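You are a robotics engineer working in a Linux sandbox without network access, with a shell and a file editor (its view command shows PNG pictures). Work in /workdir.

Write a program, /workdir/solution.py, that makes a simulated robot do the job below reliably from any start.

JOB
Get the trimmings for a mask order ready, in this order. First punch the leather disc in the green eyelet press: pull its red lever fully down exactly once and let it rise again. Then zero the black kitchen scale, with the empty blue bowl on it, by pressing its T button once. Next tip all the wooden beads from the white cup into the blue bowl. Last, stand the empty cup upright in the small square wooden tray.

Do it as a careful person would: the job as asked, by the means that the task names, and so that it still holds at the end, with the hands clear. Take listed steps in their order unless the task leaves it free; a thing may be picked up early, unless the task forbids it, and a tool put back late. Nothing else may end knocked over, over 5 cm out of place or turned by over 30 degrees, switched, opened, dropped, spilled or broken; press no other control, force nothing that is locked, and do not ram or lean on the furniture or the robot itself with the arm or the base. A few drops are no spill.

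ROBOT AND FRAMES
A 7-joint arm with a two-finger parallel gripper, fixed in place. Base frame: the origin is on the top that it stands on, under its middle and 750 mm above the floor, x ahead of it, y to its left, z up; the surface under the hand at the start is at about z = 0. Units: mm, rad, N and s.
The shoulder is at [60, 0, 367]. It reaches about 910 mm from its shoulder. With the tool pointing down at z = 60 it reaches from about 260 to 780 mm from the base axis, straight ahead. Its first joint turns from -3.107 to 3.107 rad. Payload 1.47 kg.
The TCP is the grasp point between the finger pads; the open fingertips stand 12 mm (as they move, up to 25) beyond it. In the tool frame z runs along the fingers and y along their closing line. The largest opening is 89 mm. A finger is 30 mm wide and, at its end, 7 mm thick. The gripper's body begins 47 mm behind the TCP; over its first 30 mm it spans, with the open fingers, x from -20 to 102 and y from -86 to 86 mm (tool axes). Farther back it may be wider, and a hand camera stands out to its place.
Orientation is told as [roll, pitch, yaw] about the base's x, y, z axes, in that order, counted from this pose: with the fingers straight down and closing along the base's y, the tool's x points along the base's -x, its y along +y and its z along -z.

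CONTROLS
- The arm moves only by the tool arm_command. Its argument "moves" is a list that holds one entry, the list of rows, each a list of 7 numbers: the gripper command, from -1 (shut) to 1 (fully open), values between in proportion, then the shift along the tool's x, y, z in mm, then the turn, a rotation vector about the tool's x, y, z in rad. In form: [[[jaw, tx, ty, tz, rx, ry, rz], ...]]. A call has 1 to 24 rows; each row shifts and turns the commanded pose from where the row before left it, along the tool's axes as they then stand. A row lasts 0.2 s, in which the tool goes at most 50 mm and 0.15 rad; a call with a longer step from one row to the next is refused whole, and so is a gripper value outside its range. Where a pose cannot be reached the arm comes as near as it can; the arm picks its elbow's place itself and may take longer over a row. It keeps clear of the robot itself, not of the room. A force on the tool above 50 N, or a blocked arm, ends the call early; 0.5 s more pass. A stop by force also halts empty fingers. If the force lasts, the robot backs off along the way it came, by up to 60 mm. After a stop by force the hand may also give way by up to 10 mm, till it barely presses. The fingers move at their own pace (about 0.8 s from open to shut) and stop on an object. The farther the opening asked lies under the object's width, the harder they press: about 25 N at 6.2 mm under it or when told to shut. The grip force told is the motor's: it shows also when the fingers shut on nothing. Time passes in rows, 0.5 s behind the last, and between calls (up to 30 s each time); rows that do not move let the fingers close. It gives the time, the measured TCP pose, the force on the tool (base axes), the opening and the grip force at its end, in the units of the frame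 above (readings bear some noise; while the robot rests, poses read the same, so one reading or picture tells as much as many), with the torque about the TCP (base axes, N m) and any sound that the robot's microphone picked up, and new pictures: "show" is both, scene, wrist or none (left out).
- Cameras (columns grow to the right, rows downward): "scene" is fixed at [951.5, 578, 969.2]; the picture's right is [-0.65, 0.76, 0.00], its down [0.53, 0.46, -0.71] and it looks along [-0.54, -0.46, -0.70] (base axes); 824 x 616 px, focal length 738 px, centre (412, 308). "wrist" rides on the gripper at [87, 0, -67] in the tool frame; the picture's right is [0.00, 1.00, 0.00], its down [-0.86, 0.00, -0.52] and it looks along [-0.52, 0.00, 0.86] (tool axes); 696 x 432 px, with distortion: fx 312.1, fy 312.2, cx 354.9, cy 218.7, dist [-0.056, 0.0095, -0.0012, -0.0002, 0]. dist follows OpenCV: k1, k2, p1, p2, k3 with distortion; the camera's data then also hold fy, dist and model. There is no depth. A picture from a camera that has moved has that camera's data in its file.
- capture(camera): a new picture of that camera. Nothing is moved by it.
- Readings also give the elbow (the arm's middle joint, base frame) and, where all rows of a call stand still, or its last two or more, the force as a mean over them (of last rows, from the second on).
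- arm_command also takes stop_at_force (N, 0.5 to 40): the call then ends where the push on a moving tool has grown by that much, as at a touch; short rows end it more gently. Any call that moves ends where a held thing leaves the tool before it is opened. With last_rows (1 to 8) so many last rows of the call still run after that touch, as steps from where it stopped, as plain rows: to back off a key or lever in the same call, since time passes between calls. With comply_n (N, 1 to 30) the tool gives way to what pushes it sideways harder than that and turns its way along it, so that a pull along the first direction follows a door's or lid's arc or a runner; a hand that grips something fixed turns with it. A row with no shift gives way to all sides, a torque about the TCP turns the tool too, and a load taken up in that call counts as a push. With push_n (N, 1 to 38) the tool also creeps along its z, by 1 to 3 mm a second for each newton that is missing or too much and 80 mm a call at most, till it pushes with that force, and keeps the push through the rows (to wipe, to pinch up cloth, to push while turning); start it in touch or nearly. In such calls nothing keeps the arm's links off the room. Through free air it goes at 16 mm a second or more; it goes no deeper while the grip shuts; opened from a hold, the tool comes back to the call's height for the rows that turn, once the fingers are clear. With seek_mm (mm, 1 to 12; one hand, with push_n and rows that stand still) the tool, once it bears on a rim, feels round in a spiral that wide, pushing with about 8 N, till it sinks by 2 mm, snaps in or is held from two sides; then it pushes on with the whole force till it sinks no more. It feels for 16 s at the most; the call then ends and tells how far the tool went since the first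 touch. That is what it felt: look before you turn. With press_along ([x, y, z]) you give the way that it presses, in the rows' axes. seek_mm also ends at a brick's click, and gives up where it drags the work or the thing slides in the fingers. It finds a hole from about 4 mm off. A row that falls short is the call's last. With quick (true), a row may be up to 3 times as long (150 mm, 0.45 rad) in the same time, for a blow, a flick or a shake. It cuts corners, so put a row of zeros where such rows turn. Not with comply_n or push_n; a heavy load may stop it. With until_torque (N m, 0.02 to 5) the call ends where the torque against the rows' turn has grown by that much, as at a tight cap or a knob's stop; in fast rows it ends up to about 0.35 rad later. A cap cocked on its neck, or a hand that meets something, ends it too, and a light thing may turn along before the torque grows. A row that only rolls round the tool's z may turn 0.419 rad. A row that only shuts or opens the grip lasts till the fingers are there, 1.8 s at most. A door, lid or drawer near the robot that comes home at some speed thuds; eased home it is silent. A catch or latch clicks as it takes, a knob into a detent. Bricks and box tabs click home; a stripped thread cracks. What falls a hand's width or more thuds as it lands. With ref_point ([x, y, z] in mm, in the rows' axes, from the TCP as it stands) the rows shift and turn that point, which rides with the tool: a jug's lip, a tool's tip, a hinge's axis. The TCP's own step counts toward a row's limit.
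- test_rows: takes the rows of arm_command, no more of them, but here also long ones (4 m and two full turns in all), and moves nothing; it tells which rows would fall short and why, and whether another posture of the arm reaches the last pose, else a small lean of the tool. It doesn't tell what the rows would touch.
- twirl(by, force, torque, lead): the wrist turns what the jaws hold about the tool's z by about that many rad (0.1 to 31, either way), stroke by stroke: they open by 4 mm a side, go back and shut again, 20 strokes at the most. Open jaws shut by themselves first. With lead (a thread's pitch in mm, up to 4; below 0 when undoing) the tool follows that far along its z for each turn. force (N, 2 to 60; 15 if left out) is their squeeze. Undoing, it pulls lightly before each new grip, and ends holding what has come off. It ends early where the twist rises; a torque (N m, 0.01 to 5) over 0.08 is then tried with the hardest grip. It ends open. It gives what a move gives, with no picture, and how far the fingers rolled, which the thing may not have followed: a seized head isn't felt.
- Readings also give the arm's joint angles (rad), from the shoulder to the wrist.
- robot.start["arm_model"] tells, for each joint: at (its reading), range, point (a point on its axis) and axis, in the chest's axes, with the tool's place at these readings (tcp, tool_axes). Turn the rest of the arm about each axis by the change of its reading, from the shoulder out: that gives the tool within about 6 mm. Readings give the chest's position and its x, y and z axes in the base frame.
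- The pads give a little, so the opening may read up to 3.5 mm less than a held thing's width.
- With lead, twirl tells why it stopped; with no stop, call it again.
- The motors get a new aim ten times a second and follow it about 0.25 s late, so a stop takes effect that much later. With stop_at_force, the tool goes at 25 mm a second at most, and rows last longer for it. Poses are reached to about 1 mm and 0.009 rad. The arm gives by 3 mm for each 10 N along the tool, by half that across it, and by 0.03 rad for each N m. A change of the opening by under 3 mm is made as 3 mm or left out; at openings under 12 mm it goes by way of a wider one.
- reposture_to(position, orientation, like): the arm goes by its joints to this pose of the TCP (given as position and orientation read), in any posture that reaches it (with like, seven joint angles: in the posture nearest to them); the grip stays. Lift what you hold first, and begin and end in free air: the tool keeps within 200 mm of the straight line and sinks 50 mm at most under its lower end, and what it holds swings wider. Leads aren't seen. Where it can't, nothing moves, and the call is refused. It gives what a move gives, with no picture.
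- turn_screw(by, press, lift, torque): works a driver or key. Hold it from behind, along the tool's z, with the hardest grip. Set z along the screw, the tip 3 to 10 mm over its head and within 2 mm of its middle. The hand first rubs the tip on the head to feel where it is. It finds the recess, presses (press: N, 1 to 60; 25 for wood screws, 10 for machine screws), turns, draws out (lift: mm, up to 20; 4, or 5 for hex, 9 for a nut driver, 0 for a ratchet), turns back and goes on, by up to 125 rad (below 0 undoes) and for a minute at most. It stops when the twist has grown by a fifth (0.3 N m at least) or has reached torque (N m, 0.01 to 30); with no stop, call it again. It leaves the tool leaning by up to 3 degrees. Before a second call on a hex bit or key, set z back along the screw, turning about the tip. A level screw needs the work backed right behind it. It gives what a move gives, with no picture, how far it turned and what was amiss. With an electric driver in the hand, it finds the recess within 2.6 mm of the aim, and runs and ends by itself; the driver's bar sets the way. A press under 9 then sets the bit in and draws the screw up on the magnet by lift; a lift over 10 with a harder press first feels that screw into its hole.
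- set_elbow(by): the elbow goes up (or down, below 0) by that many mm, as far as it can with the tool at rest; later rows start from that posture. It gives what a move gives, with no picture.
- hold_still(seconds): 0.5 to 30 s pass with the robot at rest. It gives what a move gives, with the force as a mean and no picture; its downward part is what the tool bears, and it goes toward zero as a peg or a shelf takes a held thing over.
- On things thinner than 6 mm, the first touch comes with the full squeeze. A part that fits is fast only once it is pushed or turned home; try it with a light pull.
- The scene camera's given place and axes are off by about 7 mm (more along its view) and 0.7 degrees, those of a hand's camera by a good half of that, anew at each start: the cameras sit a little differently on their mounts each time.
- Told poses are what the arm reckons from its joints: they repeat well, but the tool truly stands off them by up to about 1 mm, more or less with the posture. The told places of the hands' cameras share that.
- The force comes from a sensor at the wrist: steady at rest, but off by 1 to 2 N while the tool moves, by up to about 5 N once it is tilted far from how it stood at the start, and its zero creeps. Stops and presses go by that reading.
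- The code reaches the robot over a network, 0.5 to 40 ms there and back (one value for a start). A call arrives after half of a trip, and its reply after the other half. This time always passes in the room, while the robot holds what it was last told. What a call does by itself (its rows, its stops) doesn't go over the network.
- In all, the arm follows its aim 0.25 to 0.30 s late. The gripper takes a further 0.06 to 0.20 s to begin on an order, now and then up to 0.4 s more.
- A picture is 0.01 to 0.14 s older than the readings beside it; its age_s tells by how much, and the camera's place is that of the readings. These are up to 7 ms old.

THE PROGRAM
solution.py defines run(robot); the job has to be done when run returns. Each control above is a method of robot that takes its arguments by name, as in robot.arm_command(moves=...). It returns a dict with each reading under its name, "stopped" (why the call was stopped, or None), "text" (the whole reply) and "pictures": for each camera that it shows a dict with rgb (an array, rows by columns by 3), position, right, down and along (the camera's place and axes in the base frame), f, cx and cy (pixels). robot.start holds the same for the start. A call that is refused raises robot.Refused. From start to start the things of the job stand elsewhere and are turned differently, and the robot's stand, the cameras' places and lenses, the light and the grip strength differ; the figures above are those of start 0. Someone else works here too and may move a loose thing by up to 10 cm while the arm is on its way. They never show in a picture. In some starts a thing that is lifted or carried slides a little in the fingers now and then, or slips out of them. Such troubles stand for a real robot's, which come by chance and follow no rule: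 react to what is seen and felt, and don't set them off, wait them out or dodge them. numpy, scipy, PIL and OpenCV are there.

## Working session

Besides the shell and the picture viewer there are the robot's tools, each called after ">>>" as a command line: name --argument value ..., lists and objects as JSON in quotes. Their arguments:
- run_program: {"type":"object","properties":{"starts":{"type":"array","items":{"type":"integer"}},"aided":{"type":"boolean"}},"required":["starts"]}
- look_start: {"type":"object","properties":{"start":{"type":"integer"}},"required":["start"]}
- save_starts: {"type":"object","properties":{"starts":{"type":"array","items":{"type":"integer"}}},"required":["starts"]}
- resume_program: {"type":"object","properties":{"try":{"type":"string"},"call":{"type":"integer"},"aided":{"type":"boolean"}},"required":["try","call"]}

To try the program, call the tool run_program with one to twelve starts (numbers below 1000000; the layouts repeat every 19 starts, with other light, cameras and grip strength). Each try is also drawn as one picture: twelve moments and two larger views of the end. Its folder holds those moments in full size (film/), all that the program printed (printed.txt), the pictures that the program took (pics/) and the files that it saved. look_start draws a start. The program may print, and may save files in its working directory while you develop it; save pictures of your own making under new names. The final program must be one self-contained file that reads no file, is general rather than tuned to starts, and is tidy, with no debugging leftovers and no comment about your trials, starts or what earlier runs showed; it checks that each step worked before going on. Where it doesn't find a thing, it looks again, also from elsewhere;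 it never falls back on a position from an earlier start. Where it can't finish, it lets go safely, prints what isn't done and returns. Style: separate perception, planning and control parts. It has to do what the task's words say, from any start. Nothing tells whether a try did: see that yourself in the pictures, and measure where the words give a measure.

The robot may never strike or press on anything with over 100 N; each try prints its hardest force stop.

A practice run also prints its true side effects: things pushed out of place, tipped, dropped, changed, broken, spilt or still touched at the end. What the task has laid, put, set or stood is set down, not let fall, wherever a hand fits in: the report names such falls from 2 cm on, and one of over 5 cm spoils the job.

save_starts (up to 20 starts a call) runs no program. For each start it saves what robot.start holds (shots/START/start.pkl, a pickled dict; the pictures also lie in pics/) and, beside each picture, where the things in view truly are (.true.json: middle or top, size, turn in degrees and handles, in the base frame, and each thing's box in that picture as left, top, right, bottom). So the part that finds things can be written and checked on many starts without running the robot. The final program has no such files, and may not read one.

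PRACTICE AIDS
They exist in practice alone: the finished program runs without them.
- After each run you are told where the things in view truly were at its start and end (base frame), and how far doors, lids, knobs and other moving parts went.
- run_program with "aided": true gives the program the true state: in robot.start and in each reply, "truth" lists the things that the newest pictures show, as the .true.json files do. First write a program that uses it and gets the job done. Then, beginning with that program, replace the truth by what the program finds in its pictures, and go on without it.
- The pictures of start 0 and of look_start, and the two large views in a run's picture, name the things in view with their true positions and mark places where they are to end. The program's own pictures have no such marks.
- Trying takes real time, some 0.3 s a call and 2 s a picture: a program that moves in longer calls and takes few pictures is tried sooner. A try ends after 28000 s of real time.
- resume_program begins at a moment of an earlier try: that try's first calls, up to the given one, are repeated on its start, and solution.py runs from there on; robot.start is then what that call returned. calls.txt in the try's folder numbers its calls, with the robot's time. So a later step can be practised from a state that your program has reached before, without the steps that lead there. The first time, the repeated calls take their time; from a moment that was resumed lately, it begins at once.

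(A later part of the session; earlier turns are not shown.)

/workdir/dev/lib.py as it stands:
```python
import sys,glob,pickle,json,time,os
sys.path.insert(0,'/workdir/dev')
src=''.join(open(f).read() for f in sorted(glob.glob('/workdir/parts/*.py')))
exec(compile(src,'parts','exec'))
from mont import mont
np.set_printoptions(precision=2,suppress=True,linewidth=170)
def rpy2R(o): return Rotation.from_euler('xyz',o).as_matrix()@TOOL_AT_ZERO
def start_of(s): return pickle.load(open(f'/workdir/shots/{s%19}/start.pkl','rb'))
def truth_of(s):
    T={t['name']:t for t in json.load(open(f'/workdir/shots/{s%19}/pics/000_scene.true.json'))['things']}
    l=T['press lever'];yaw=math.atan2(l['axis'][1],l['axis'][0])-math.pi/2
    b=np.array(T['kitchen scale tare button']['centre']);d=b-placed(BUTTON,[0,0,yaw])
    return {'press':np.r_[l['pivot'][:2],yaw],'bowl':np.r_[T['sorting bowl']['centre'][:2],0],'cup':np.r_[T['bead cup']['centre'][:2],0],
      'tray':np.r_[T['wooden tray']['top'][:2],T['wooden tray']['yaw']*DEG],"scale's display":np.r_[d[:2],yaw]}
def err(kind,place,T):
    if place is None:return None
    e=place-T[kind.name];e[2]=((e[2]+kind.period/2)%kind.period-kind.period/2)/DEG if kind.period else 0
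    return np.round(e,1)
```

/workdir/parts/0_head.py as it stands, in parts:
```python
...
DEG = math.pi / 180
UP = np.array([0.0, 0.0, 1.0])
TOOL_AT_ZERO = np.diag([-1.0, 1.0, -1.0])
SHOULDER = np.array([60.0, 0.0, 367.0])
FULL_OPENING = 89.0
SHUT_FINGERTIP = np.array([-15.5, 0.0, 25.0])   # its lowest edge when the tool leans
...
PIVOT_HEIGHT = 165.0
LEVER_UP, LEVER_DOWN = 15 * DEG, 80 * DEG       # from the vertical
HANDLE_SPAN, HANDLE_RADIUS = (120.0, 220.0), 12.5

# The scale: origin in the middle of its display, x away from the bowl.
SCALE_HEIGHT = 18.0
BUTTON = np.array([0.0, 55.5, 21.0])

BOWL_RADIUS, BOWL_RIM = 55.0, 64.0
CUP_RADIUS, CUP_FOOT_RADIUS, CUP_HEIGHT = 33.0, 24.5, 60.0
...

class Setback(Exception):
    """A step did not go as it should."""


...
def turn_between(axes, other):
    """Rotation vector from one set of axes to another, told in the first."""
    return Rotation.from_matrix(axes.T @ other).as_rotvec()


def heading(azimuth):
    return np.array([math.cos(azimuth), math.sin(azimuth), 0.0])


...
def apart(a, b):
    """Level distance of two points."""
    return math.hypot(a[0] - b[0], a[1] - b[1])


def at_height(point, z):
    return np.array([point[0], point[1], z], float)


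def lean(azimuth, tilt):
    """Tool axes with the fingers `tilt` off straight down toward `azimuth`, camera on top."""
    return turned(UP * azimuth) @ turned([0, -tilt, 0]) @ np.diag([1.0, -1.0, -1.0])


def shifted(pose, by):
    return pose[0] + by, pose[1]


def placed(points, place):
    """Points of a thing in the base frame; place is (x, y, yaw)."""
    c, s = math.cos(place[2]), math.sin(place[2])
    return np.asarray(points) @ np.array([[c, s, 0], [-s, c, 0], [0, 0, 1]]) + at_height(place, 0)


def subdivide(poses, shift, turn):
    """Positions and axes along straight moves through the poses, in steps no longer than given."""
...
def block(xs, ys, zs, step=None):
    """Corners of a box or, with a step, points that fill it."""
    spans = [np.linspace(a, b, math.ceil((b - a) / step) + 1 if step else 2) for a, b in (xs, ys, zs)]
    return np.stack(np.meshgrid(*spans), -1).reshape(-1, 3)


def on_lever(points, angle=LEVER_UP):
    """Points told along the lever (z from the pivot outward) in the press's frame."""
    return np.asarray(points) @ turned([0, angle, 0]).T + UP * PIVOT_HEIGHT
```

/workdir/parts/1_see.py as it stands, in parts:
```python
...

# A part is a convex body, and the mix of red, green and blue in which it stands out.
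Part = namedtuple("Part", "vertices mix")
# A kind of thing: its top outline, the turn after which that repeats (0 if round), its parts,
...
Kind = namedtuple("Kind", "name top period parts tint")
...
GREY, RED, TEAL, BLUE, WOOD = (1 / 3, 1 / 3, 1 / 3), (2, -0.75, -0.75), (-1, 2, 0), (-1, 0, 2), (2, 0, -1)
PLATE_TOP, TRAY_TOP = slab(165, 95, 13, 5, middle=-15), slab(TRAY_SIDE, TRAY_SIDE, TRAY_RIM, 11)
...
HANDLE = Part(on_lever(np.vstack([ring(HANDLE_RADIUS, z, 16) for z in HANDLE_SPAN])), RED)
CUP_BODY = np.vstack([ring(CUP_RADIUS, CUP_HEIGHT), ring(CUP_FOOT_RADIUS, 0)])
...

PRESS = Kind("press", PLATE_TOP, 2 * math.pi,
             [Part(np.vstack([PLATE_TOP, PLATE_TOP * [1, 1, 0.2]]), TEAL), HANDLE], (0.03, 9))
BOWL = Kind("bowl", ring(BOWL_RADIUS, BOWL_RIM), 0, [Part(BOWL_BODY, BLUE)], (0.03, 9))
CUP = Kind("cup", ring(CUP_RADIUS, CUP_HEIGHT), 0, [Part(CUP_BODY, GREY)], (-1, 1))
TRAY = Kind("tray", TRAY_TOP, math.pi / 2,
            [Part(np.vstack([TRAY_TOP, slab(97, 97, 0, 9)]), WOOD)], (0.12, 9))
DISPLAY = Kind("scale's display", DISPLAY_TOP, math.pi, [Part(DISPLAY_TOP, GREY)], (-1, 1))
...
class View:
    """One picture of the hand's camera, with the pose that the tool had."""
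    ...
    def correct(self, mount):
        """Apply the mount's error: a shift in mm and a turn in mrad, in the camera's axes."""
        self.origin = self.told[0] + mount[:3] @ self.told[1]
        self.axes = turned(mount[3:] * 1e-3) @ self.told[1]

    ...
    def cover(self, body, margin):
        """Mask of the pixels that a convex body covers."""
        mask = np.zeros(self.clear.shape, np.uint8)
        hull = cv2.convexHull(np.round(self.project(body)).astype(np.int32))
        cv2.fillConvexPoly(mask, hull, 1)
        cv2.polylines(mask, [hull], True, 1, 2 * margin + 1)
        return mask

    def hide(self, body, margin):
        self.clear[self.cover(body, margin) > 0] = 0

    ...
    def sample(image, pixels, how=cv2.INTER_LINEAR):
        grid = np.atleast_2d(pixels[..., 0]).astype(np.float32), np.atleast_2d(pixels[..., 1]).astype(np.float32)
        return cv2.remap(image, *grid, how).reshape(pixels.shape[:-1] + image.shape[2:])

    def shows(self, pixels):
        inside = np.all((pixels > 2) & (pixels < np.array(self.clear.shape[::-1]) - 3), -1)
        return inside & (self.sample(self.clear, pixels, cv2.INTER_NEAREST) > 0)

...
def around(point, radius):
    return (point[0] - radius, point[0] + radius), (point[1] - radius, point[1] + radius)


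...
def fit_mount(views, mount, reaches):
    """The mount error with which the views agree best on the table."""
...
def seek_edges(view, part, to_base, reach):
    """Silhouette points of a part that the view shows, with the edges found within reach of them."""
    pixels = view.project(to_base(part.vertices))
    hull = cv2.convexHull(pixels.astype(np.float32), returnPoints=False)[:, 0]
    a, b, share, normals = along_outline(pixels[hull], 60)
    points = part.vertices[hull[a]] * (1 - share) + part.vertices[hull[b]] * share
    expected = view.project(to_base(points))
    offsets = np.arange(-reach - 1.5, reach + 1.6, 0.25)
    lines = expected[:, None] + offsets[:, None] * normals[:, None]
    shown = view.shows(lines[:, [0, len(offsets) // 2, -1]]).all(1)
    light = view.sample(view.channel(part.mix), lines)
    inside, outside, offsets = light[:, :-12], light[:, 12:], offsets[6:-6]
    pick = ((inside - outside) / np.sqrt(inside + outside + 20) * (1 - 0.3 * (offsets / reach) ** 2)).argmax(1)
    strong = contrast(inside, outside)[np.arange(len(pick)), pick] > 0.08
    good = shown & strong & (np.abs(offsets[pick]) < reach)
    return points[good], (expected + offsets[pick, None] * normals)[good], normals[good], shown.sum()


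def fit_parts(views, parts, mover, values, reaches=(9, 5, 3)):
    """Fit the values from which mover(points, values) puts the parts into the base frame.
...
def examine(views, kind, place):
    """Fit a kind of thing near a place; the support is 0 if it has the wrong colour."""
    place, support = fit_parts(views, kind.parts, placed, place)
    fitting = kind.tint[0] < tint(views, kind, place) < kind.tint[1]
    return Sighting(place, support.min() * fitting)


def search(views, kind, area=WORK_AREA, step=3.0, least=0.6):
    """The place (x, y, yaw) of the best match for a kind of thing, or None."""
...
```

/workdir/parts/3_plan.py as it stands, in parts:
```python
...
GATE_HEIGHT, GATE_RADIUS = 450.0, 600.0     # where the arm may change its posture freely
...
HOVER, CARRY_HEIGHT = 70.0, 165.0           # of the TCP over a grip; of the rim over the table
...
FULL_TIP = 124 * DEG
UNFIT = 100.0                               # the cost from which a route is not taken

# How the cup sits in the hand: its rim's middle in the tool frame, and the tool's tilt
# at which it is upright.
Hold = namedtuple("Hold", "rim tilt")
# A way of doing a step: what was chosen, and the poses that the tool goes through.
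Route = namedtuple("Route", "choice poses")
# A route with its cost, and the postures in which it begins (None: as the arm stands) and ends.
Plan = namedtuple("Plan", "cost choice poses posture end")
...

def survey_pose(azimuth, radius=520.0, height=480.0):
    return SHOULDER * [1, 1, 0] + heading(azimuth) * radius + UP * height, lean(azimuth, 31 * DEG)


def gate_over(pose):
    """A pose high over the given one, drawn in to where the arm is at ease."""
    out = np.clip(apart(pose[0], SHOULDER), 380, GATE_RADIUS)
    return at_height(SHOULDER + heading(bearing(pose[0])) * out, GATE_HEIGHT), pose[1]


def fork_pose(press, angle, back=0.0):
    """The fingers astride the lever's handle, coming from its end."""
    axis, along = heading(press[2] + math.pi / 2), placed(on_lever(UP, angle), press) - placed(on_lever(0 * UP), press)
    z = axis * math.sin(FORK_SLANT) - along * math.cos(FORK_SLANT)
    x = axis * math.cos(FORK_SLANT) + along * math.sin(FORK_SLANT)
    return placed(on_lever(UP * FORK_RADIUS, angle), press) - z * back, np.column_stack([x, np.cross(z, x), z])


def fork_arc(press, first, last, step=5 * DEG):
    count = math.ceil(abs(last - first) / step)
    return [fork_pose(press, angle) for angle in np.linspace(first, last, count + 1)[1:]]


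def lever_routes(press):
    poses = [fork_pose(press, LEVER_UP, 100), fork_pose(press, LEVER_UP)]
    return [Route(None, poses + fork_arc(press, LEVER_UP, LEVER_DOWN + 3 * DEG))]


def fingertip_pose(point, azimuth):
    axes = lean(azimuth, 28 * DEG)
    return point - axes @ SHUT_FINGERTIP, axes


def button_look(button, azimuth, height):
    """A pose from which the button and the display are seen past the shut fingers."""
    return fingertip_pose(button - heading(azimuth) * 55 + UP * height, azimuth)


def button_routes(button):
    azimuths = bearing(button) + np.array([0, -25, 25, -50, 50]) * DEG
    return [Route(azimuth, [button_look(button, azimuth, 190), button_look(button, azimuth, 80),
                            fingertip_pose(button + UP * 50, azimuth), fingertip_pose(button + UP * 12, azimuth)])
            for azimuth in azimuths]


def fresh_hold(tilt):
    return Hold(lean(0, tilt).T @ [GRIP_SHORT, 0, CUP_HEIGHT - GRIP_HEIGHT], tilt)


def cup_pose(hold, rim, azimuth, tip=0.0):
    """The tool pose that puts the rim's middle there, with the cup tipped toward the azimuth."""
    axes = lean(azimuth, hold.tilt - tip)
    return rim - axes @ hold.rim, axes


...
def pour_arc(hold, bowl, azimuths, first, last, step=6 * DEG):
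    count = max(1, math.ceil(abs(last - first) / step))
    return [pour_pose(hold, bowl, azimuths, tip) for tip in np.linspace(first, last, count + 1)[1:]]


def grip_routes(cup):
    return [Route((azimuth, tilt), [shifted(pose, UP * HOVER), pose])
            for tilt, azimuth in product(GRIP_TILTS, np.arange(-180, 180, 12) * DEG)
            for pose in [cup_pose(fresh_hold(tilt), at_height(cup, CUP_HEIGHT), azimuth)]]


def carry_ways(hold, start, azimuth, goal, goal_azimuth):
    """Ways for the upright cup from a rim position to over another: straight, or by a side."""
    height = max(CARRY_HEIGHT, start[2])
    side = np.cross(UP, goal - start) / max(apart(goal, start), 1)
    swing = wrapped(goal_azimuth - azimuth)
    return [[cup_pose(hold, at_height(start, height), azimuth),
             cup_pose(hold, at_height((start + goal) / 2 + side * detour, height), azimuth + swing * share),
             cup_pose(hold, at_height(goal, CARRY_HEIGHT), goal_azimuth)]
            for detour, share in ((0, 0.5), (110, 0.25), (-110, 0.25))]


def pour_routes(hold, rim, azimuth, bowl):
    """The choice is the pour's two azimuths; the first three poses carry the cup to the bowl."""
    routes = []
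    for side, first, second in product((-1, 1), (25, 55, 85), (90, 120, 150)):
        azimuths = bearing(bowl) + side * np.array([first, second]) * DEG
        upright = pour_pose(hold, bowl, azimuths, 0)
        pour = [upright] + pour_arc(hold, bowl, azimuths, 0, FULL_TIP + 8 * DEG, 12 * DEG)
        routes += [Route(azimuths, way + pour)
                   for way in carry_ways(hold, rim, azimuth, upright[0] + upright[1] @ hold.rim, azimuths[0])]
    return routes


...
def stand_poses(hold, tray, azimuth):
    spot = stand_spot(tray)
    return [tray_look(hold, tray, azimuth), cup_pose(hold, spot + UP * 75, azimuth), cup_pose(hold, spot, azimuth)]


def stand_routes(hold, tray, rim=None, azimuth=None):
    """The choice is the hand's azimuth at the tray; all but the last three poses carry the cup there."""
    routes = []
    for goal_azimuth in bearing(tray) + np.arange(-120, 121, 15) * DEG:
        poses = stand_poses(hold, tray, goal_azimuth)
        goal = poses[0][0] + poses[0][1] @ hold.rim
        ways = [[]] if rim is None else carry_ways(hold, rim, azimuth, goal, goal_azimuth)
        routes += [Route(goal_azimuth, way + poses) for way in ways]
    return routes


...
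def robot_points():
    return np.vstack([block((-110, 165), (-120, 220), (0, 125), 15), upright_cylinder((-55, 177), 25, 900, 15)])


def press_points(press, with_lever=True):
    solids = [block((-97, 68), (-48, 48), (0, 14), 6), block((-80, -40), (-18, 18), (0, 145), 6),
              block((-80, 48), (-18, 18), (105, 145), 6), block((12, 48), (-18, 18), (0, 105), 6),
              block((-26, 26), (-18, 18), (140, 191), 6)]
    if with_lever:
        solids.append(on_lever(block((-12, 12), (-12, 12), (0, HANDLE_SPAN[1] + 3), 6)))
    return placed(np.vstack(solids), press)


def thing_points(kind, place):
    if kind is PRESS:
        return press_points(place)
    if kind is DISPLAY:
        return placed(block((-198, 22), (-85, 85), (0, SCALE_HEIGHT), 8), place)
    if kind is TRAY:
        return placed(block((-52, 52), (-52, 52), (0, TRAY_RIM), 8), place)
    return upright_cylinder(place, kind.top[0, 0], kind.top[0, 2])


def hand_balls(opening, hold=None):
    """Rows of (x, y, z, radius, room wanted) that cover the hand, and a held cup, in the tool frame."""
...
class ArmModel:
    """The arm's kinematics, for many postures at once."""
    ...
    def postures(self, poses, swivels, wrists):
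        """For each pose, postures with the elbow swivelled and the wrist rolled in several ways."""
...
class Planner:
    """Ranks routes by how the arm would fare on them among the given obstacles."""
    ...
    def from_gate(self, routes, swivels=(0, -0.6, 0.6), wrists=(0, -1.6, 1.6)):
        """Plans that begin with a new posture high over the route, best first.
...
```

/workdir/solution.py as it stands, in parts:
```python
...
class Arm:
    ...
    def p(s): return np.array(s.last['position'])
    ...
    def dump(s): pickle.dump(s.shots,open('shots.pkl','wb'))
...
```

```bash
cd /workdir; python3 - <<'E'
s=open('parts/1_see.py').read()
s=s.replace('''# A part is a convex body, and the mix of red, green and blue in which it stands out.
Part = namedtuple("Part", "vertices mix")''','''# A part is a convex body, the mix of red, green and blue in which it stands out, and the
# convex bodies that may hide it.
Part = namedtuple("Part", "vertices mix screens", defaults=[()])''')
s=s.replace('''PRESS = Kind("press", PLATE_TOP, 2 * math.pi,
             [Part(np.vstack([PLATE_TOP, PLATE_TOP * [1, 1, 0.2]]), TEAL), HANDLE], (0.03, 9))''','''PLATE = Part(np.vstack([PLATE_TOP, PLATE_TOP * [1, 1, 0.2]]), TEAL,
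             [block(*solid) for solid in PRESS_FRAME] + [on_lever(block(*LEVER_BAR))])

PRESS = Kind("press", PLATE_TOP, 2 * math.pi, [PLATE, HANDLE], (0.03, 9))''')
s=s.replace('''    shown = view.shows(lines[:, [0, len(offsets) // 2, -1]]).all(1)
''','''    shown = view.shows(lines[:, [0, len(offsets) // 2, -1]]).all(1)
    for body in part.screens:
        shown &= view.sample(view.cover(to_base(body), 3), expected, cv2.INTER_NEAREST) == 0
''')
open('parts/1_see.py','w').write(s)
s=open('parts/0_head.py').read()
s=s.replace('''HANDLE_SPAN, HANDLE_RADIUS = (120.0, 220.0), 12.5
''','''HANDLE_SPAN, HANDLE_RADIUS = (120.0, 220.0), 12.5
LEVER_BAR = (-12, 12), (-12, 12), (0, 223)      # boxes are spans of x, y and z
PRESS_PLATE = (-97, 68), (-48, 48), (0, 14)
PRESS_FRAME = [((-80, -40), (-18, 18), (14, 145)), ((-80, 48), (-18, 18), (105, 145)),
               ((12, 48), (-18, 18), (14, 105)), ((-26, 26), (-18, 18), (140, 191))]
''')
s=s.replace('''BUTTON = np.array([0.0, 55.5, 21.0])
''','''SCALE_BODY = (-198, 22), (-85, 85), (0, SCALE_HEIGHT)
BUTTON = np.array([0.0, 55.5, 21.0])
''')
s=s.replace('''class Setback(Exception):''','''# How the cup sits in the hand: its rim's middle in the tool frame, and the tool's tilt
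# at which it is upright.
Hold = namedtuple("Hold", "rim tilt")


class Setback(Exception):''').replace("12.0\n\n\n# How","12.0\n\n# How")
open('parts/0_head.py','w').write(s)
s=open('parts/3_plan.py').read()
s=s.replace('''# How the cup sits in the hand: its rim's middle in the tool frame, and the tool's tilt
# at which it is upright.
Hold = namedtuple("Hold", "rim tilt")
''','')
a=s.index('    solids = [block((-97');b=s.index('    return placed(np.vstack(solids), press)')
s=s[:a]+'''    solids = [block(*solid, 6) for solid in [PRESS_PLATE] + PRESS_FRAME]
    if with_lever:
        solids.append(on_lever(block(*LEVER_BAR, 6)))
'''+s[b:]
s=s.replace("block((-198, 22), (-85, 85), (0, SCALE_HEIGHT), 8)","block(*SCALE_BODY, 8)")
s=s.replace('''def survey_pose(azimuth, radius=520.0, height=480.0):
    return SHOULDER * [1, 1, 0] + heading(azimuth) * radius + UP * height, lean(azimuth, 31 * DEG)
''','''def survey_pose(azimuth, radius):
    """The camera looks straight down from high over the table."""
    return at_height(SHOULDER + heading(azimuth) * radius, 480), lean(azimuth, 31 * DEG)
''')
s=s.replace('''def fork_pose(press''','''def rise_routes(pose):
    """Ways from a pose up to its gate: straight, up first, or back along the fingers first."""
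    firsts = [UP * 100, UP * 40, UP * 60 - pose[1][:, 2] * 80]
    return [Route(None, [shifted(pose, by), gate_over(shifted(pose, by))]) for by in firsts]


def fork_pose(press''',1)
s=s.replace('''def lever_routes(press):''','''def fork_angle(press, position):
    """The lever's angle at which the fork has this position."""
    offset = position - at_height(press, PIVOT_HEIGHT)
    return math.atan2(offset @ heading(press[2]), offset[2])


def lever_routes(press):''')
s=s.replace("np.arange(-180, 180, 12) * DEG","np.arange(-180, 180, 15) * DEG")
s=s.replace('''def cup_pose(hold''','''def cup_place(hold, pose):
    """Where the held cup's rim is, and the azimuth of the hand."""
    return pose[0] + pose[1] @ hold.rim, math.atan2(pose[1][0, 1], -pose[1][1, 1])


def cup_pose(hold''',1)
s=s.replace('''def pour_routes(hold, rim, azimuth, bowl):''','''def pour_routes(hold, pose, bowl):''')
s=s.replace('''        routes += [Route(azimuths, way + pour)
                   for way in carry_ways(hold, rim, azimuth, upright[0] + upright[1] @ hold.rim, azimuths[0])]''','''        routes += [Route(azimuths, way + pour) for way in carry_ways(hold, pose, upright)]''')
s=s.replace('''def carry_ways(hold, start, azimuth, goal, goal_azimuth):
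    """Ways for the upright cup from a rim position to over another: straight, or by a side."""
''','''def carry_ways(hold, pose, goal_pose):
    """Ways for the upright cup from one pose to over another: straight, or by a side."""
    (start, azimuth), (goal, goal_azimuth) = cup_place(hold, pose), cup_place(hold, goal_pose)
''')
s=s.replace("def stand_routes(hold, tray, rim=None, azimuth=None):","def stand_routes(hold, tray, pose=None):")
s=s.replace('''        goal = poses[0][0] + poses[0][1] @ hold.rim
        ways = [[]] if rim is None else carry_ways(hold, rim, azimuth, goal, goal_azimuth)''','''        ways = [[]] if pose is None else carry_ways(hold, pose, poses[0])''')
s+='''

def plan_grip(model, obstacles, cup, onward):
    """The best grip of the cup from which onward(hold, pose) has a route that fits too."""
    grips = Planner(model, obstacles, hand_balls(FULL_OPENING)).from_gate(grip_routes(cup))
    best, least, tried = None, UNFIT, []
    for grip in grips:
        if grip.cost + GOOD > least or len(tried) == 40:
            break
        if any(grip.choice == other.choice and np.abs(grip.end - other.end).max() < 0.4 for other in tried):
            continue
        tried.append(grip)
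        hold = fresh_hold(grip.choice[1])
        planner = Planner(model, obstacles, hand_balls(2 * CUP_RADIUS, hold))
        plans = planner.from_here(grip.end, grip.poses[-1], onward(hold, grip.poses[-1]))
        if plans and grip.cost + plans[0].cost < least:
            best, least = grip, grip.cost + plans[0].cost
    return best
'''
s=s.replace('''UNFIT = 100.0                               # the cost from which a route is not taken''','''GOOD, UNFIT = 1.0, 100.0                    # costs: not worth bettering; not to be taken''')
open('parts/3_plan.py','w').write(s)
E
cat > parts/2_see.py <<'E'


def relocate(views, kind, place):
    """Where a thing is now that was at the given place; None if the views don't show it."""
    sighting = examine(views, kind, place)
    if sighting.support > 0.75:
        return sighting.place
    return search(views, kind, around(place, 190), 1.5 if kind is DISPLAY else 2.5)


def facing_away(display, bowl):
    """The display's place with its x axis pointing away from the bowl."""
    flipped = (display[:2] - bowl[:2]) @ heading(display[2])[:2] < 0
    return display + [0, 0, math.pi * flipped]


def lever_is_up(views, press):
    shift, support = fit_parts(views, [HANDLE], lambda points, by: placed(points, press + [*by, 0]), np.zeros(2))
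    return support[0] > 0.5 and np.linalg.norm(shift) < 10


# ---- Closer looks: the display, and the cup in the hand ----

def display_reading(view, display):
    return None


def held_points(points, hold, tool):
    """Points of the held cup in the base frame."""
    return ((points - UP * CUP_HEIGHT) @ lean(0, hold.tilt) + hold.rim) @ tool[1].T + tool[0]


def measure_hold(view, hold):
    """How the cup sits in the hand now; None if its rim isn't seen there."""
    def mover(points, rim):
        return held_points(points, Hold(rim, hold.tilt), view.tool)

    rim, support = fit_parts([view], CUP.parts, mover, hold.rim, reaches=(24, 12, 6, 3))
    return Hold(rim, hold.tilt) if support[0] > 0.5 else None


def beads_in_cup(view, hold):
    return False


def clutter_points(views, places):
    return np.zeros((0, 3))
E
cat > parts/4_control.py <<'E'


# ======================================================================================
# Control
# ======================================================================================

MOST_ROWS = 24
BRISK, GENTLE, SLOW = (40, 0.12), (20, 0.08), (4, 1.5 * DEG)    # the longest shift and turn of a row


class Arm:
    """Moves the tool through poses, works the fingers and takes pictures."""

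    def __init__(self, robot):
        self.robot, self.reading = robot, robot.start
        self.aim, self.opening = self.pose, FULL_OPENING
        self.mount = np.zeros(6)

    @property
    def pose(self):
        axes = Rotation.from_euler("xyz", self.reading["orientation"]).as_matrix() @ TOOL_AT_ZERO
        return np.array(self.reading["position"], float), axes

    @property
    def joints(self):
        return np.array(self.reading["joint angles"], float)

    @property
    def width(self):
        return self.reading["width"]

    def row(self, shift=(0, 0, 0), turn=(0, 0, 0)):
        return [float(value) for value in (2 * self.opening / FULL_OPENING - 1, *shift, *turn)]

    def move(self, poses, pace, **options):
        """Go straight from pose to pose; gives why that ended early, or None."""
        positions, axes = subdivide([self.aim] + poses, *pace)
        rows = [self.row(axes[k].T @ (positions[k + 1] - positions[k]), turn_between(axes[k], axes[k + 1]))
                for k in range(len(axes) - 1)]
        for first in range(0, len(rows), MOST_ROWS):
            last = min(first + MOST_ROWS, len(rows))
            self.reading = self.robot.arm_command(moves=[rows[first:last]], **options)
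            self.aim = positions[last], axes[last]
            position, tool = self.pose
            short = np.linalg.norm(position - self.aim[0]) > 10 or np.linalg.norm(turn_between(tool, self.aim[1])) > 0.07
            if self.reading["stopped"] or short:
                self.aim = self.pose
                return self.reading["stopped"] or "the arm fell short"
        return None

    def go(self, poses, pace=BRISK):
        stopped = self.move(poses, pace)
        if stopped:
            raise Setback(stopped)

    def touch(self, poses, step, force):
        """Creep through the poses till the tool bears on something; tells whether it did."""
        return self.move(poses, (step, 0.02), stop_at_force=force) is not None

    def grip(self, opening):
        self.opening = opening
        self.reading = self.robot.arm_command(moves=[[self.row()]])

    def wait(self, seconds):
        self.reading = self.robot.hold_still(seconds=seconds)

    def raise_elbow(self):
        self.reading = self.robot.set_elbow(by=200)
        self.aim = self.pose

    def reposture(self, pose, posture):
        orientation = Rotation.from_matrix(pose[1] @ TOOL_AT_ZERO).as_euler("xyz")
        try:
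            self.reading = self.robot.reposture_to(position=pose[0].tolist(), orientation=orientation.tolist(),
                                                   like=posture.tolist())
        except self.robot.Refused as refusal:
            raise Setback(str(refusal)) from refusal
        self.aim = self.pose
        if self.reading["stopped"]:
            raise Setback(self.reading["stopped"])

    def view(self, reply):
        view = View(reply["pictures"]["wrist"], self.pose, self.width)
        view.correct(self.mount)
        return view

    def look(self):
        return self.view(self.robot.capture(camera="wrist"))


# ======================================================================================
# The job
# ======================================================================================

SURVEYS = [[(0.8, 470), (0.35, 610), (-0.15, 440), (-0.6, 580)],       # azimuth and radius of each look
           [(-0.9, 450), (-0.3, 640), (0.3, 400), (0.7, 620), (1.2, 450)]]
THINGS = PRESS, BOWL, DISPLAY, CUP, TRAY
TRIES = 5


def first(plans, what):
    if not plans:
        raise Setback(f"no clear way {what}")
    return plans[0]


class Job:
    """The steps of the job, and what is known about the table and the cup."""

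    def __init__(self, robot):
        self.arm, self.model = Arm(robot), ArmModel(robot.start)
        self.places, self.clutter = {}, np.zeros((0, 3))
        self.hold = None

    # ---- Getting about ----

    def obstacles(self, *but):
        things = [thing_points(kind, self.places[kind.name]) for kind in THINGS
                  if kind.name in self.places and not any(kind is other for other in but)]
        return np.vstack([robot_points(), self.clutter] + things)

    def planner(self, opening, *but):
        return Planner(self.model, self.obstacles(*but), hand_balls(opening, self.hold))

    def from_here(self, routes, *but):
        return self.planner(self.arm.width, *but).from_here(self.arm.joints, self.arm.pose, routes)

    def rise(self):
        if self.arm.pose[0][2] < GATE_HEIGHT - 20:
            routes = rise_routes(self.arm.pose)
            self.arm.go((self.from_here(routes) or routes)[0].poses)

    def enter(self, plan, opening=None):
        """Take the plan's posture high up, and come down to its first pose."""
        self.rise()
        self.arm.reposture(gate_over(plan.poses[0]), plan.posture)
        if opening is not None:
            self.arm.opening = opening
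        self.arm.go(plan.poses[:1])

    # ---- Looking ----

    def look(self):
        view = self.arm.look()
        if self.hold is not None:
            view.hide(held_points(CUP_BODY, self.hold, view.tool), 10)
        return view

    def look_around(self, looks):
        self.rise()
        views = []
        for azimuth, radius in looks:
            pose = survey_pose(azimuth, radius)
            self.arm.reposture(pose, self.model.postures([pose], [0], [0])[0][0])
            views.append(self.look())
        return views

    def find(self, views, kinds):
        """Search the views for things; gives those that they don't show."""
        for kind in kinds:
            self.places.pop(kind.name, None)
            if kind is not DISPLAY:
                place = search(views, kind)
            elif BOWL.name in self.places:
                place = search(views, kind, around(self.places[BOWL.name], 170), 1.5)
            else:
                place = None
            if place is not None:
                self.note(kind, place)
        return [kind for kind in kinds if kind.name not in self.places]

    def note(self, kind, place):
        self.places[kind.name] = facing_away(place, self.places[BOWL.name]) if kind is DISPLAY else place

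    def seek(self, *kinds):
        """Look for things from high up, and from elsewhere if need be."""
        for looks in SURVEYS:
            kinds = self.find(self.look_around(looks), kinds)
            if not kinds:
                return
        raise Setback("found no " + " and no ".join(kind.name for kind in kinds))

    def recheck(self, views, kind):
        """Bring a thing's place up to date; gives how far that changed, or infinity if it isn't seen."""
        before = self.places[kind.name]
        place = relocate(views, kind, before)
        if place is None:
            return math.inf
        self.note(kind, place)
        return apart(place, before)

    def survey(self):
        views = [self.arm.view(self.arm.robot.start)] + self.look_around(SURVEYS[0])
        self.arm.mount = fit_mount(views, self.arm.mount, (16, 5))
        missing = self.find(views, THINGS)
        if missing:
            self.seek(*missing)
        self.clutter = clutter_points(views, self.places)
        self.overview = views

    # ---- The press ----

    def pull_lever(self):
        arm, press = self.arm, self.places[PRESS.name]
        planner = Planner(self.model, np.vstack([self.obstacles(PRESS), press_points(press, with_lever=False)]),
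                          hand_balls(58))
        self.enter(first(planner.from_gate(lever_routes(press)), "to the lever"), FULL_OPENING)
        self.recheck(self.overview + [self.look()], PRESS)
        press = self.places[PRESS.name]
        arm.opening = 58
        arm.go([fork_pose(press, LEVER_UP, 60), fork_pose(press, LEVER_UP)], GENTLE)
        arm.grip(34)
        try:
            arm.go(fork_arc(press, LEVER_UP, LEVER_DOWN - 3 * DEG), GENTLE)
            bottomed = False
            for _ in range(3):
                arc = fork_arc(press, fork_angle(press, arm.aim[0]), LEVER_DOWN + 8 * DEG, DEG)
                bottomed = arm.touch(arc, 1.7, 9) and fork_angle(press, arm.pose[0]) > LEVER_DOWN - 1.5 * DEG
                if bottomed:
                    break
        finally:
            arm.go(fork_arc(press, fork_angle(press, arm.aim[0]), LEVER_UP), GENTLE)
            arm.grip(58)
            arm.go([fork_pose(press, LEVER_UP, 100)], GENTLE)
        if not bottomed:
            raise Setback("the lever's stop was not felt")
        arm.grip(FULL_OPENING)
        if not lever_is_up([self.look()], press) and not lever_is_up(self.look_around(SURVEYS[0][:2]), press):
            raise Setback("the lever is not seen to be up again")

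    # ---- The scale ----

    @property
    def button(self):
        return placed(BUTTON, self.places[DISPLAY.name])

    def approach_button(self):
        """Come close to the button, following the scale if it is moved; gives the hand's azimuth."""
        for _ in range(TRIES):
            plan = first(self.planner(0).from_gate(button_routes(self.button)), "to the T button")
            self.enter(plan, 0)
            view = self.look()
            self.recheck([view], BOWL)
            moved = self.recheck([view], DISPLAY)
            if moved < 20:
                self.arm.go([button_look(self.button, plan.choice, 80)])
                moved = self.recheck([self.look()], DISPLAY)
                if moved < 20:
                    return plan.choice
            if moved == math.inf:
                self.seek(BOWL, DISPLAY)
        raise Setback("the scale's display could not be followed")

    def zero_scale(self):
        arm, azimuth = self.arm, self.approach_button()
        button = self.button
        arm.go([fingertip_pose(button + UP * height, azimuth) for height in (50, 8)], GENTLE)
        for _ in range(3):
            touched = arm.touch([fingertip_pose(button - UP * 7, azimuth)], 0.8, 4)
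            if not touched or (arm.pose[0] + arm.pose[1] @ SHUT_FINGERTIP)[2] < button[2] + 2:
                break
        arm.go([fingertip_pose(button + UP * 50, azimuth), button_look(button, azimuth, 80)], GENTLE)
        arm.wait(3)
        display_reading(self.look(), self.places[DISPLAY.name])

    # ---- The cup ----

    def has_cup(self):
        if self.hold is not None and self.arm.width < 2 * CUP_FOOT_RADIUS - 6:
            self.hold = None
        return self.hold is not None

    def check_hold(self):
        """Measure how the cup sits in the hand; gives the view with the cup masked out."""
        view = self.arm.look()
        if not self.has_cup():
            raise Setback("the cup slipped out")
        self.hold = measure_hold(view, self.hold) or self.hold
        self.beads_seen = beads_in_cup(view, self.hold)
        view.hide(held_points(CUP_BODY, self.hold, view.tool), 10)
        return view

    def take_cup(self, onward):
        arm = self.arm
        for _ in range(TRIES):
            plan = plan_grip(self.model, self.obstacles(CUP), self.places[CUP.name], onward)
            if plan is None:
                raise Setback("no clear way to the cup")
            azimuth, hold = plan.choice[0], fresh_hold(plan.choice[1])
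            self.enter(plan, FULL_OPENING)
            moved = self.recheck([self.look()], CUP)
            if moved < 8:
                pose = cup_pose(hold, at_height(self.places[CUP.name], CUP_HEIGHT), azimuth)
                arm.go([shifted(pose, UP * HOVER), shifted(pose, UP * 45)], GENTLE)
                if not arm.touch([pose], 5, 8):
                    moved = self.recheck([self.look()], CUP)
                    if moved < 4:
                        arm.grip(0)
                        self.hold = hold
                        if self.has_cup():
                            return
                        arm.grip(FULL_OPENING)
                arm.go([shifted(pose, UP * HOVER)], GENTLE)
            if moved == math.inf:
                self.seek(CUP)
        raise Setback("the cup could not be taken")

    def pour(self):
        arm = self.arm
        self.take_cup(lambda hold, pose: pour_routes(hold, pose, self.places[BOWL.name]))
        self.check_hold()
        for _ in range(TRIES):
            bowl = self.places[BOWL.name]
            plan = first(self.from_here(pour_routes(self.hold, arm.pose, bowl), CUP), "to pour")
            arm.go(plan.poses[:1], GENTLE)
            self.check_hold()
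            arm.go(plan.poses[1:4], GENTLE)
            arm.go(pour_arc(self.hold, bowl, plan.choice, 0, 45 * DEG), GENTLE)
            moved = self.recheck([self.check_hold()], BOWL)
            if moved < 15:
                break
            arm.go(pour_arc(self.hold, bowl, plan.choice, 45 * DEG, 0), GENTLE)
            if moved == math.inf:
                raise Setback("the bowl is not seen")
        bowl = self.places[BOWL.name]
        arm.go(pour_arc(self.hold, bowl, plan.choice, 45 * DEG, 66 * DEG), (10, 3 * DEG))
        arm.go(pour_arc(self.hold, bowl, plan.choice, 66 * DEG, 100 * DEG), SLOW)
        self.check_hold()
        arm.go(pour_arc(self.hold, bowl, plan.choice, 100 * DEG, FULL_TIP), SLOW)
        arm.wait(1)
        self.check_hold()
        arm.go(pour_arc(self.hold, bowl, plan.choice, FULL_TIP, 45 * DEG), GENTLE)
        self.check_hold()
        arm.go(pour_arc(self.hold, bowl, plan.choice, 45 * DEG, 0), GENTLE)
        self.check_hold()

    def stand_cup(self):
        arm = self.arm
        for _ in range(TRIES):
            tray = self.places[TRAY.name]
            plans = self.from_here(stand_routes(self.hold, tray, arm.pose), CUP, TRAY)
            if plans:
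                plan = plans[0]
                arm.go(plan.poses[:-2], GENTLE)
            else:
                plan = first(self.planner(arm.width, CUP, TRAY).from_gate(stand_routes(self.hold, tray)), "to the tray")
                self.enter(plan)
            moved = self.recheck([self.check_hold()], TRAY)
            if moved < 12:
                break
            if moved == math.inf:
                self.seek(TRAY)
        _, over, down = stand_poses(self.hold, self.places[TRAY.name], plan.choice)
        arm.go([over], GENTLE)
        self.check_hold()
        arm.go([shifted(down, UP * 16)], GENTLE)
        self.check_hold()
        arm.touch([shifted(down, UP * -8)], 1.2, 3)
        arm.grip(FULL_OPENING)
        self.hold = None
        arm.go([shifted(arm.pose, UP * HOVER)], GENTLE)
        self.places[CUP.name] = self.places[TRAY.name].copy()
        self.recheck([self.look()], CUP)
        self.rise()


def run(robot):
    job = Job(robot)
    steps = [("find the things", job.survey), ("punch the leather disc", job.pull_lever),
             ("zero the scale", job.zero_scale), ("tip the beads into the bowl", job.pour),
             ("stand the cup in the tray", job.stand_cup)]
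    for k, (_, step) in enumerate(steps):
        try:
            step()
        except (Setback, robot.Refused) as setback:
            print(f"Stopped: {setback}. Not done: {'; '.join(name for name, _ in steps[k:])}.")
            return
E
cat > dev/wrap.py <<'E'


# ---- development wrapper (not part of the final program) ----
import pickle as _pk, sys as _sys, traceback as _tb, time as _tm
_LOG=[];_EV=[];_run=run
np.set_printoptions(precision=2,suppress=True,linewidth=170)
def _say(*a):_EV.append(' '.join(str(x) for x in a))
def _who():
    f=_sys._getframe(2);n=[]
    while f and f.f_code.co_name not in('run','_run'):
        if f.f_code.co_name[0]!='_':n.append(f.f_code.co_name)
        f=f.f_back
    return '<'.join(n)
_view=Arm.view
def _v(self,reply):
    v=_view(self,reply);_LOG.append(dict(pic=reply['pictures']['wrist'],tool=self.pose,width=self.width,mount=self.mount,truth=reply.get('truth'),who=_who(),t=self.reading['time_s'],hold=tuple(_J[0].hold) if _J[0].hold else None,places=dict(_J[0].places)))
    _say('  view',len(_LOG)-1,_LOG[-1]['who']);return v
Arm.view=_v
_move=Arm.move
def _m(self,poses,pace,**o):
    r=_move(self,poses,pace,**o);_say('  move',_who(),'t',self.reading['time_s'],'p',self.pose[0],'q',self.joints,'F',self.reading['ft_force'],'w',self.width,o or '',('STOP '+r) if r else '',self.reading.get('sound') or '');return r
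Arm.move=_m
_note=Job.note
def _n(self,kind,place):
    _note(self,kind,place);_say('  note',kind.name,self.places[kind.name])
Job.note=_n
_mh=measure_hold
def measure_hold(view,hold):
    h=_mh(view,hold);_say('  hold',None if h is None else (lean(0,h.tilt)@h.rim,round(h.tilt/DEG,1)));return h
_rk=Planner.ranked
def _r(plans):
    o=_rk(plans)
    if 'plan_grip' not in _who():_say('  plan',_who(),len(o),'of',len(plans),(round(o[0].cost,2),np.array(o[0].choice or 0 if np.ndim(o[0].choice)==0 else o[0].choice)/DEG,o[0].posture,o[0].end) if o else None)
    return o
Planner.ranked=staticmethod(_r)
_pg=plan_grip
def plan_grip(*a):
    t=_tm.process_time();p=_pg(*a);_say('  grip plan',None if p is None else (round(p.cost,2),np.array(p.choice)/DEG,p.posture,p.end),round(_tm.process_time()-t,1));return p
_J=[];_ji=Job.__init__
def _i(self,robot):_ji(self,robot);_J.append(self)
Job.__init__=_i
_si=Setback.__init__
def _s(self,*a):_si(self,*a);_say('SETBACK',*a)
Setback.__init__=_s
def run(robot):
    try:_run(robot)
    except Exception:_say(_tb.format_exc());print(_tb.format_exc()[-600:])
    _pk.dump(dict(views=_LOG,clutter=_J[0].clutter),open('log.pkl','wb'));open('events.txt','w').write('\n'.join(_EV)+'\n')
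E
cat > dev/build.sh <<'E'
#!/bin/bash
cd /workdir; if [ "$1" = final ]; then cat parts/*.py > solution.py; else cat parts/*.py dev/wrap.py > solution.py; fi; python3 -c "import solution" && echo built
E
chmod +x dev/build.sh; dev/build.sh; cd dev; python3 t1.py | head -40
```

```text
built
[-0.75  3.95 -9.22 10.78 -5.23  3.05] 2.1698105335235596
0 bowl [0.8 0.9 0. ] 1.0 0.63 0.09
0 tray [-0.2 -0.8  0.4] 1.0 0.95 0.21
0 scale's display [ 2.6 -0.5 -0.5] 1.0 -0.0 0.16
3 press [1.2 0.5 0.1] 0.73 0.44 0.72
3 bowl [0.2 2.2 0. ] 0.98 0.56 0.11
3 cup [-1.1  1.4  0. ] 1.0 -0.0 0.09
3 tray [0.  1.6 0.9] 1.0 1.03 0.21
3 scale's display [ 2.6 -0.8 -0.1] 0.75 -0.0 0.16
4 bowl [0.4 0.9 0. ] 0.93 0.65 0.09
4 tray [-1.2  1.4  0.4] 0.98 1.0 0.21
4 scale's display [ 1.5 -0.2 -0.1] 1.0 -0.0 0.17
5 bowl [0.8 1.5 0. ] 0.93 0.71 0.09
5 tray [-1.2  1.6  0.4] 1.0 1.01 0.2
5 scale's display [ 1.3 -0.1 -0.1] 1.0 -0.0 0.16
7 tray [-0.8  0.2 -0.1] 1.0 0.94 0.21
7 scale's display [ 1.7  4.3 -0. ] 0.98 -0.0 0.19
8 cup [0.1 1.9 0. ] 0.97 -0.01 0.09
8 scale's display [-118.4  138.1    1. ] 0.67 -0.01 0.16
0 ('press', '[-5.  -0.6 -0.4]', 0.65, 0.09) ('bowl', '[-13.6   3.2   0. ]', 1.0, 0.58) ('cup', '[-7.8  1.4  0. ]', 1.0, -0.0) ('tray', '[-15.3   5.8  -0.6]', 1.0, 0.99)
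1 ('press', None) ('bowl', '[1.8 1.8 0. ]', 0.97, 0.58) ('cup', '[2.  1.4 0. ]', 0.97, -0.01) ('tray', '[1.9 2.5 0. ]', 1.0, 0.96)
2 ('press', '[-0.3 -0.6  1. ]', 0.78, 0.41) ('bowl', '[-4.  -0.7  0. ]', 0.98, 0.76) ('cup', '[-2.8 -0.5  0. ]', 1.0, -0.0) ('tray', None)
3 ('press', None) ('bowl', '[ 2.7 -3.2  0. ]', 1.0, 0.44) ('cup', '[ 0.8 -4.2  0. ]', 0.82, -0.01) ('tray', '[ 8.4 -2.3  0.8]', 1.0, 0.82)
4 ('press', None) ('bowl', '[-10.4  -5.1   0. ]', 1.0, 0.62) ('cup', '[-8.7 -6.6  0. ]', 1.0, -0.01) ('tray', '[-7.6 -5.4  0.8]', 1.0, 1.01)
5 ('press', None) ('bowl', '[-7.4  5.3  0. ]', 1.0, 0.45) ('cup', '[-5.5  2.9  0. ]', 1.0, -0.0) ('tray', '[-7.7  7.7  0.5]', 1.0, 0.87)
6 ('press', None) ('bowl', '[ 5.4 10.5  0. ]', 0.92, 0.87) ('cup', None) ('tray', '[ 5.6  6.6 -0.4]', 0.98, 0.78)
7 ('press', None) ('bowl', '[-2.7 -3.2  0. ]', 1.0, 0.72) ('cup', None) ('tray', '[-3.7 -2.5  0.6]', 1.0, 0.81)
8 ('press', '[ 5.8 -2.4 -1.8]', 0.67, 0.27) ('bowl', '[ 1.4 -2.2  0. ]', 1.0, 0.6) ('cup', '[ 2.5 -4.5  0. ]', 1.0, -0.01) ('tray', '[ 1.5  0.3 -0.5]', 1.0, 1.01)
9 ('press', '[ 2.4 -1.6 -0.6]', 0.7, 0.28) ('bowl', '[-0.9 -1.4  0. ]', 1.0, 0.61) ('cup', '[ 0.2 -2.   0. ]', 1.0, -0.0) ('tray', '[-3.  -0.2  1.5]', 1.0, 0.54)
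10 ('press', None) ('bowl', '[-0.3  7.7  0. ]', 0.98, 0.8) ('cup', '[-2.3  7.9  0. ]', 0.85, -0.01) ('tray', '[-1.3  5.1  0.7]', 1.0, 0.54)
11 ('press', None) ('bowl', '[ -8.5 -12.4   0. ]', 1.0, 0.61) ('cup', '[ -7.9 -16.3   0. ]', 0.97, -0.01) ('tray', '[-12.3  -7.7   0.8]', 1.0, 0.82)
12 ('press', '[-1.1  4.1 -1.7]', 0.82, 0.32) ('bowl', '[-0.8  4.   0. ]', 0.78, 0.49) ('cup', '[-5.3  6.6  0. ]', 0.72, -0.01) ('tray', '[-1.4  7.3  0.9]', 0.89, 0.78)
13 ('press', None) ('bowl', '[1.5 0.4 0. ]', 0.95, 0.66) ('cup', None) ('tray', '[ 2.4 -0.2  0.3]', 1.0, 1.06)
14 ('press', '[-0.2  0.3  0.6]', 0.73, 0.42) ('bowl', '[-0.1  7.4  0. ]', 1.0, 0.74) ('cup', '[-1.7  3.6  0. ]', 1.0, -0.01) ('tray', '[ 0.6 11.7 -0.1]', 1.0, 0.85)
15 ('press', '[ 1.6 -0.6  0.1]', 0.7, 0.42) ('bowl', '[-6.9  8.   0. ]', 0.96, 0.42) ('cup', '[-4.8  2.1  0. ]', 1.0, -0.0) ('tray', '[-4.  11.4  0.5]', 1.0, 0.86)
16 ('press', '[ 0.1 -0.3 -0.3]', 0.81, 0.37) ('bowl', '[-3.6 -3.   0. ]', 0.9, 0.67) ('cup', '[-4.4 -1.6  0. ]', 1.0, -0.01) ('tray', '[-7.7 -6.2 -2. ]', 0.94, 0.77)
17 ('press', '[-3.8 -1.9 -1.2]', 0.73, 0.23) ('bowl', '[-6.9 -1.8  0. ]', 1.0, 0.73) ('cup', '[-6.6 -4.3  0. ]', 0.95, -0.01) ('tray', '[-6.5 -2.7  0.2]', 1.0, 0.65)
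18 ('press', '[ 5.8 -2.4  1.4]', 0.65, 0.31) ('bowl', '[1.  0.2 0. ]', 0.93, 0.7) ('cup', '[ 4.  -2.5  0. ]', 1.0, -0.0) ('tray', '[ 3.8 -0.1 -0.3]', 1.0, 0.87)
```

>>> run_program --starts '[0]' --aided true

```text
start 0: the program ran to its end; ended at 143 s after 68 calls; force stops 0; side effects: none; picture: runs/007_start0/film.png
truly, at the start (base frame, mm): press lever middle [386.0, 321.0, 224.0], turned to -0.0 degrees (shut 0.0, open 65.0); kitchen scale tare button middle [771.0, 56.0, 19.0], slid to -0.0 (shut 0.0, open 2.0); bead cup middle [347.0, 195.0, 30.0], turned 11.0 degrees; sorting bowl middle [659.0, 90.0, 41.0], turned 45.0 degrees; wooden tray top [699.0, -192.0, 4.0], turned -32.0 degrees; press ram middle [396.0, 311.0, 109.0], slid to -0.0 (shut 0.0, open 24.0)
truly, at the end (base frame, mm): press lever middle [386.0, 321.0, 224.0], turned to -0.0 degrees (shut 0.0, open 65.0); kitchen scale tare button middle [771.0, 56.0, 19.0], slid to -0.0 (shut 0.0, open 2.0); bead cup middle [697.0, -192.0, 34.0], turned -51.0 degrees; sorting bowl middle [659.0, 90.0, 41.0], turned 45.0 degrees; wooden tray top [699.0, -192.0, 4.0], turned -32.0 degrees; rubber stamp middle [594.0, -113.0, 39.0], turned 45.0 degrees
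truly, parts that move: press lever turns from 0 (shut) to 65 (open) degrees: -0 at the start, -0 to 65 on the way, -0 at the end; kitchen scale tare button slides from 0 (shut) to 2 (open) mm: -0 at the start, -0 to 1.3 on the way, -0 at the end; press ram slides from 0 (shut) to 24 (open) mm: -0 at the start, -0 to 23.5 on the way, -0 at the end; roll of sticky tape turns from 0 (shut) to 360 (open) degrees: 0 at the start, 0 to 0 on the way, 0 at the end; zero key slides from 0 (shut) to 2 (open) mm: -0 at the start, -0 to -0 on the way, -0 at the end; count key slides from 0 (shut) to 2 (open) mm: -0 at the start, -0 to -0 on the way, -0 at the end
```

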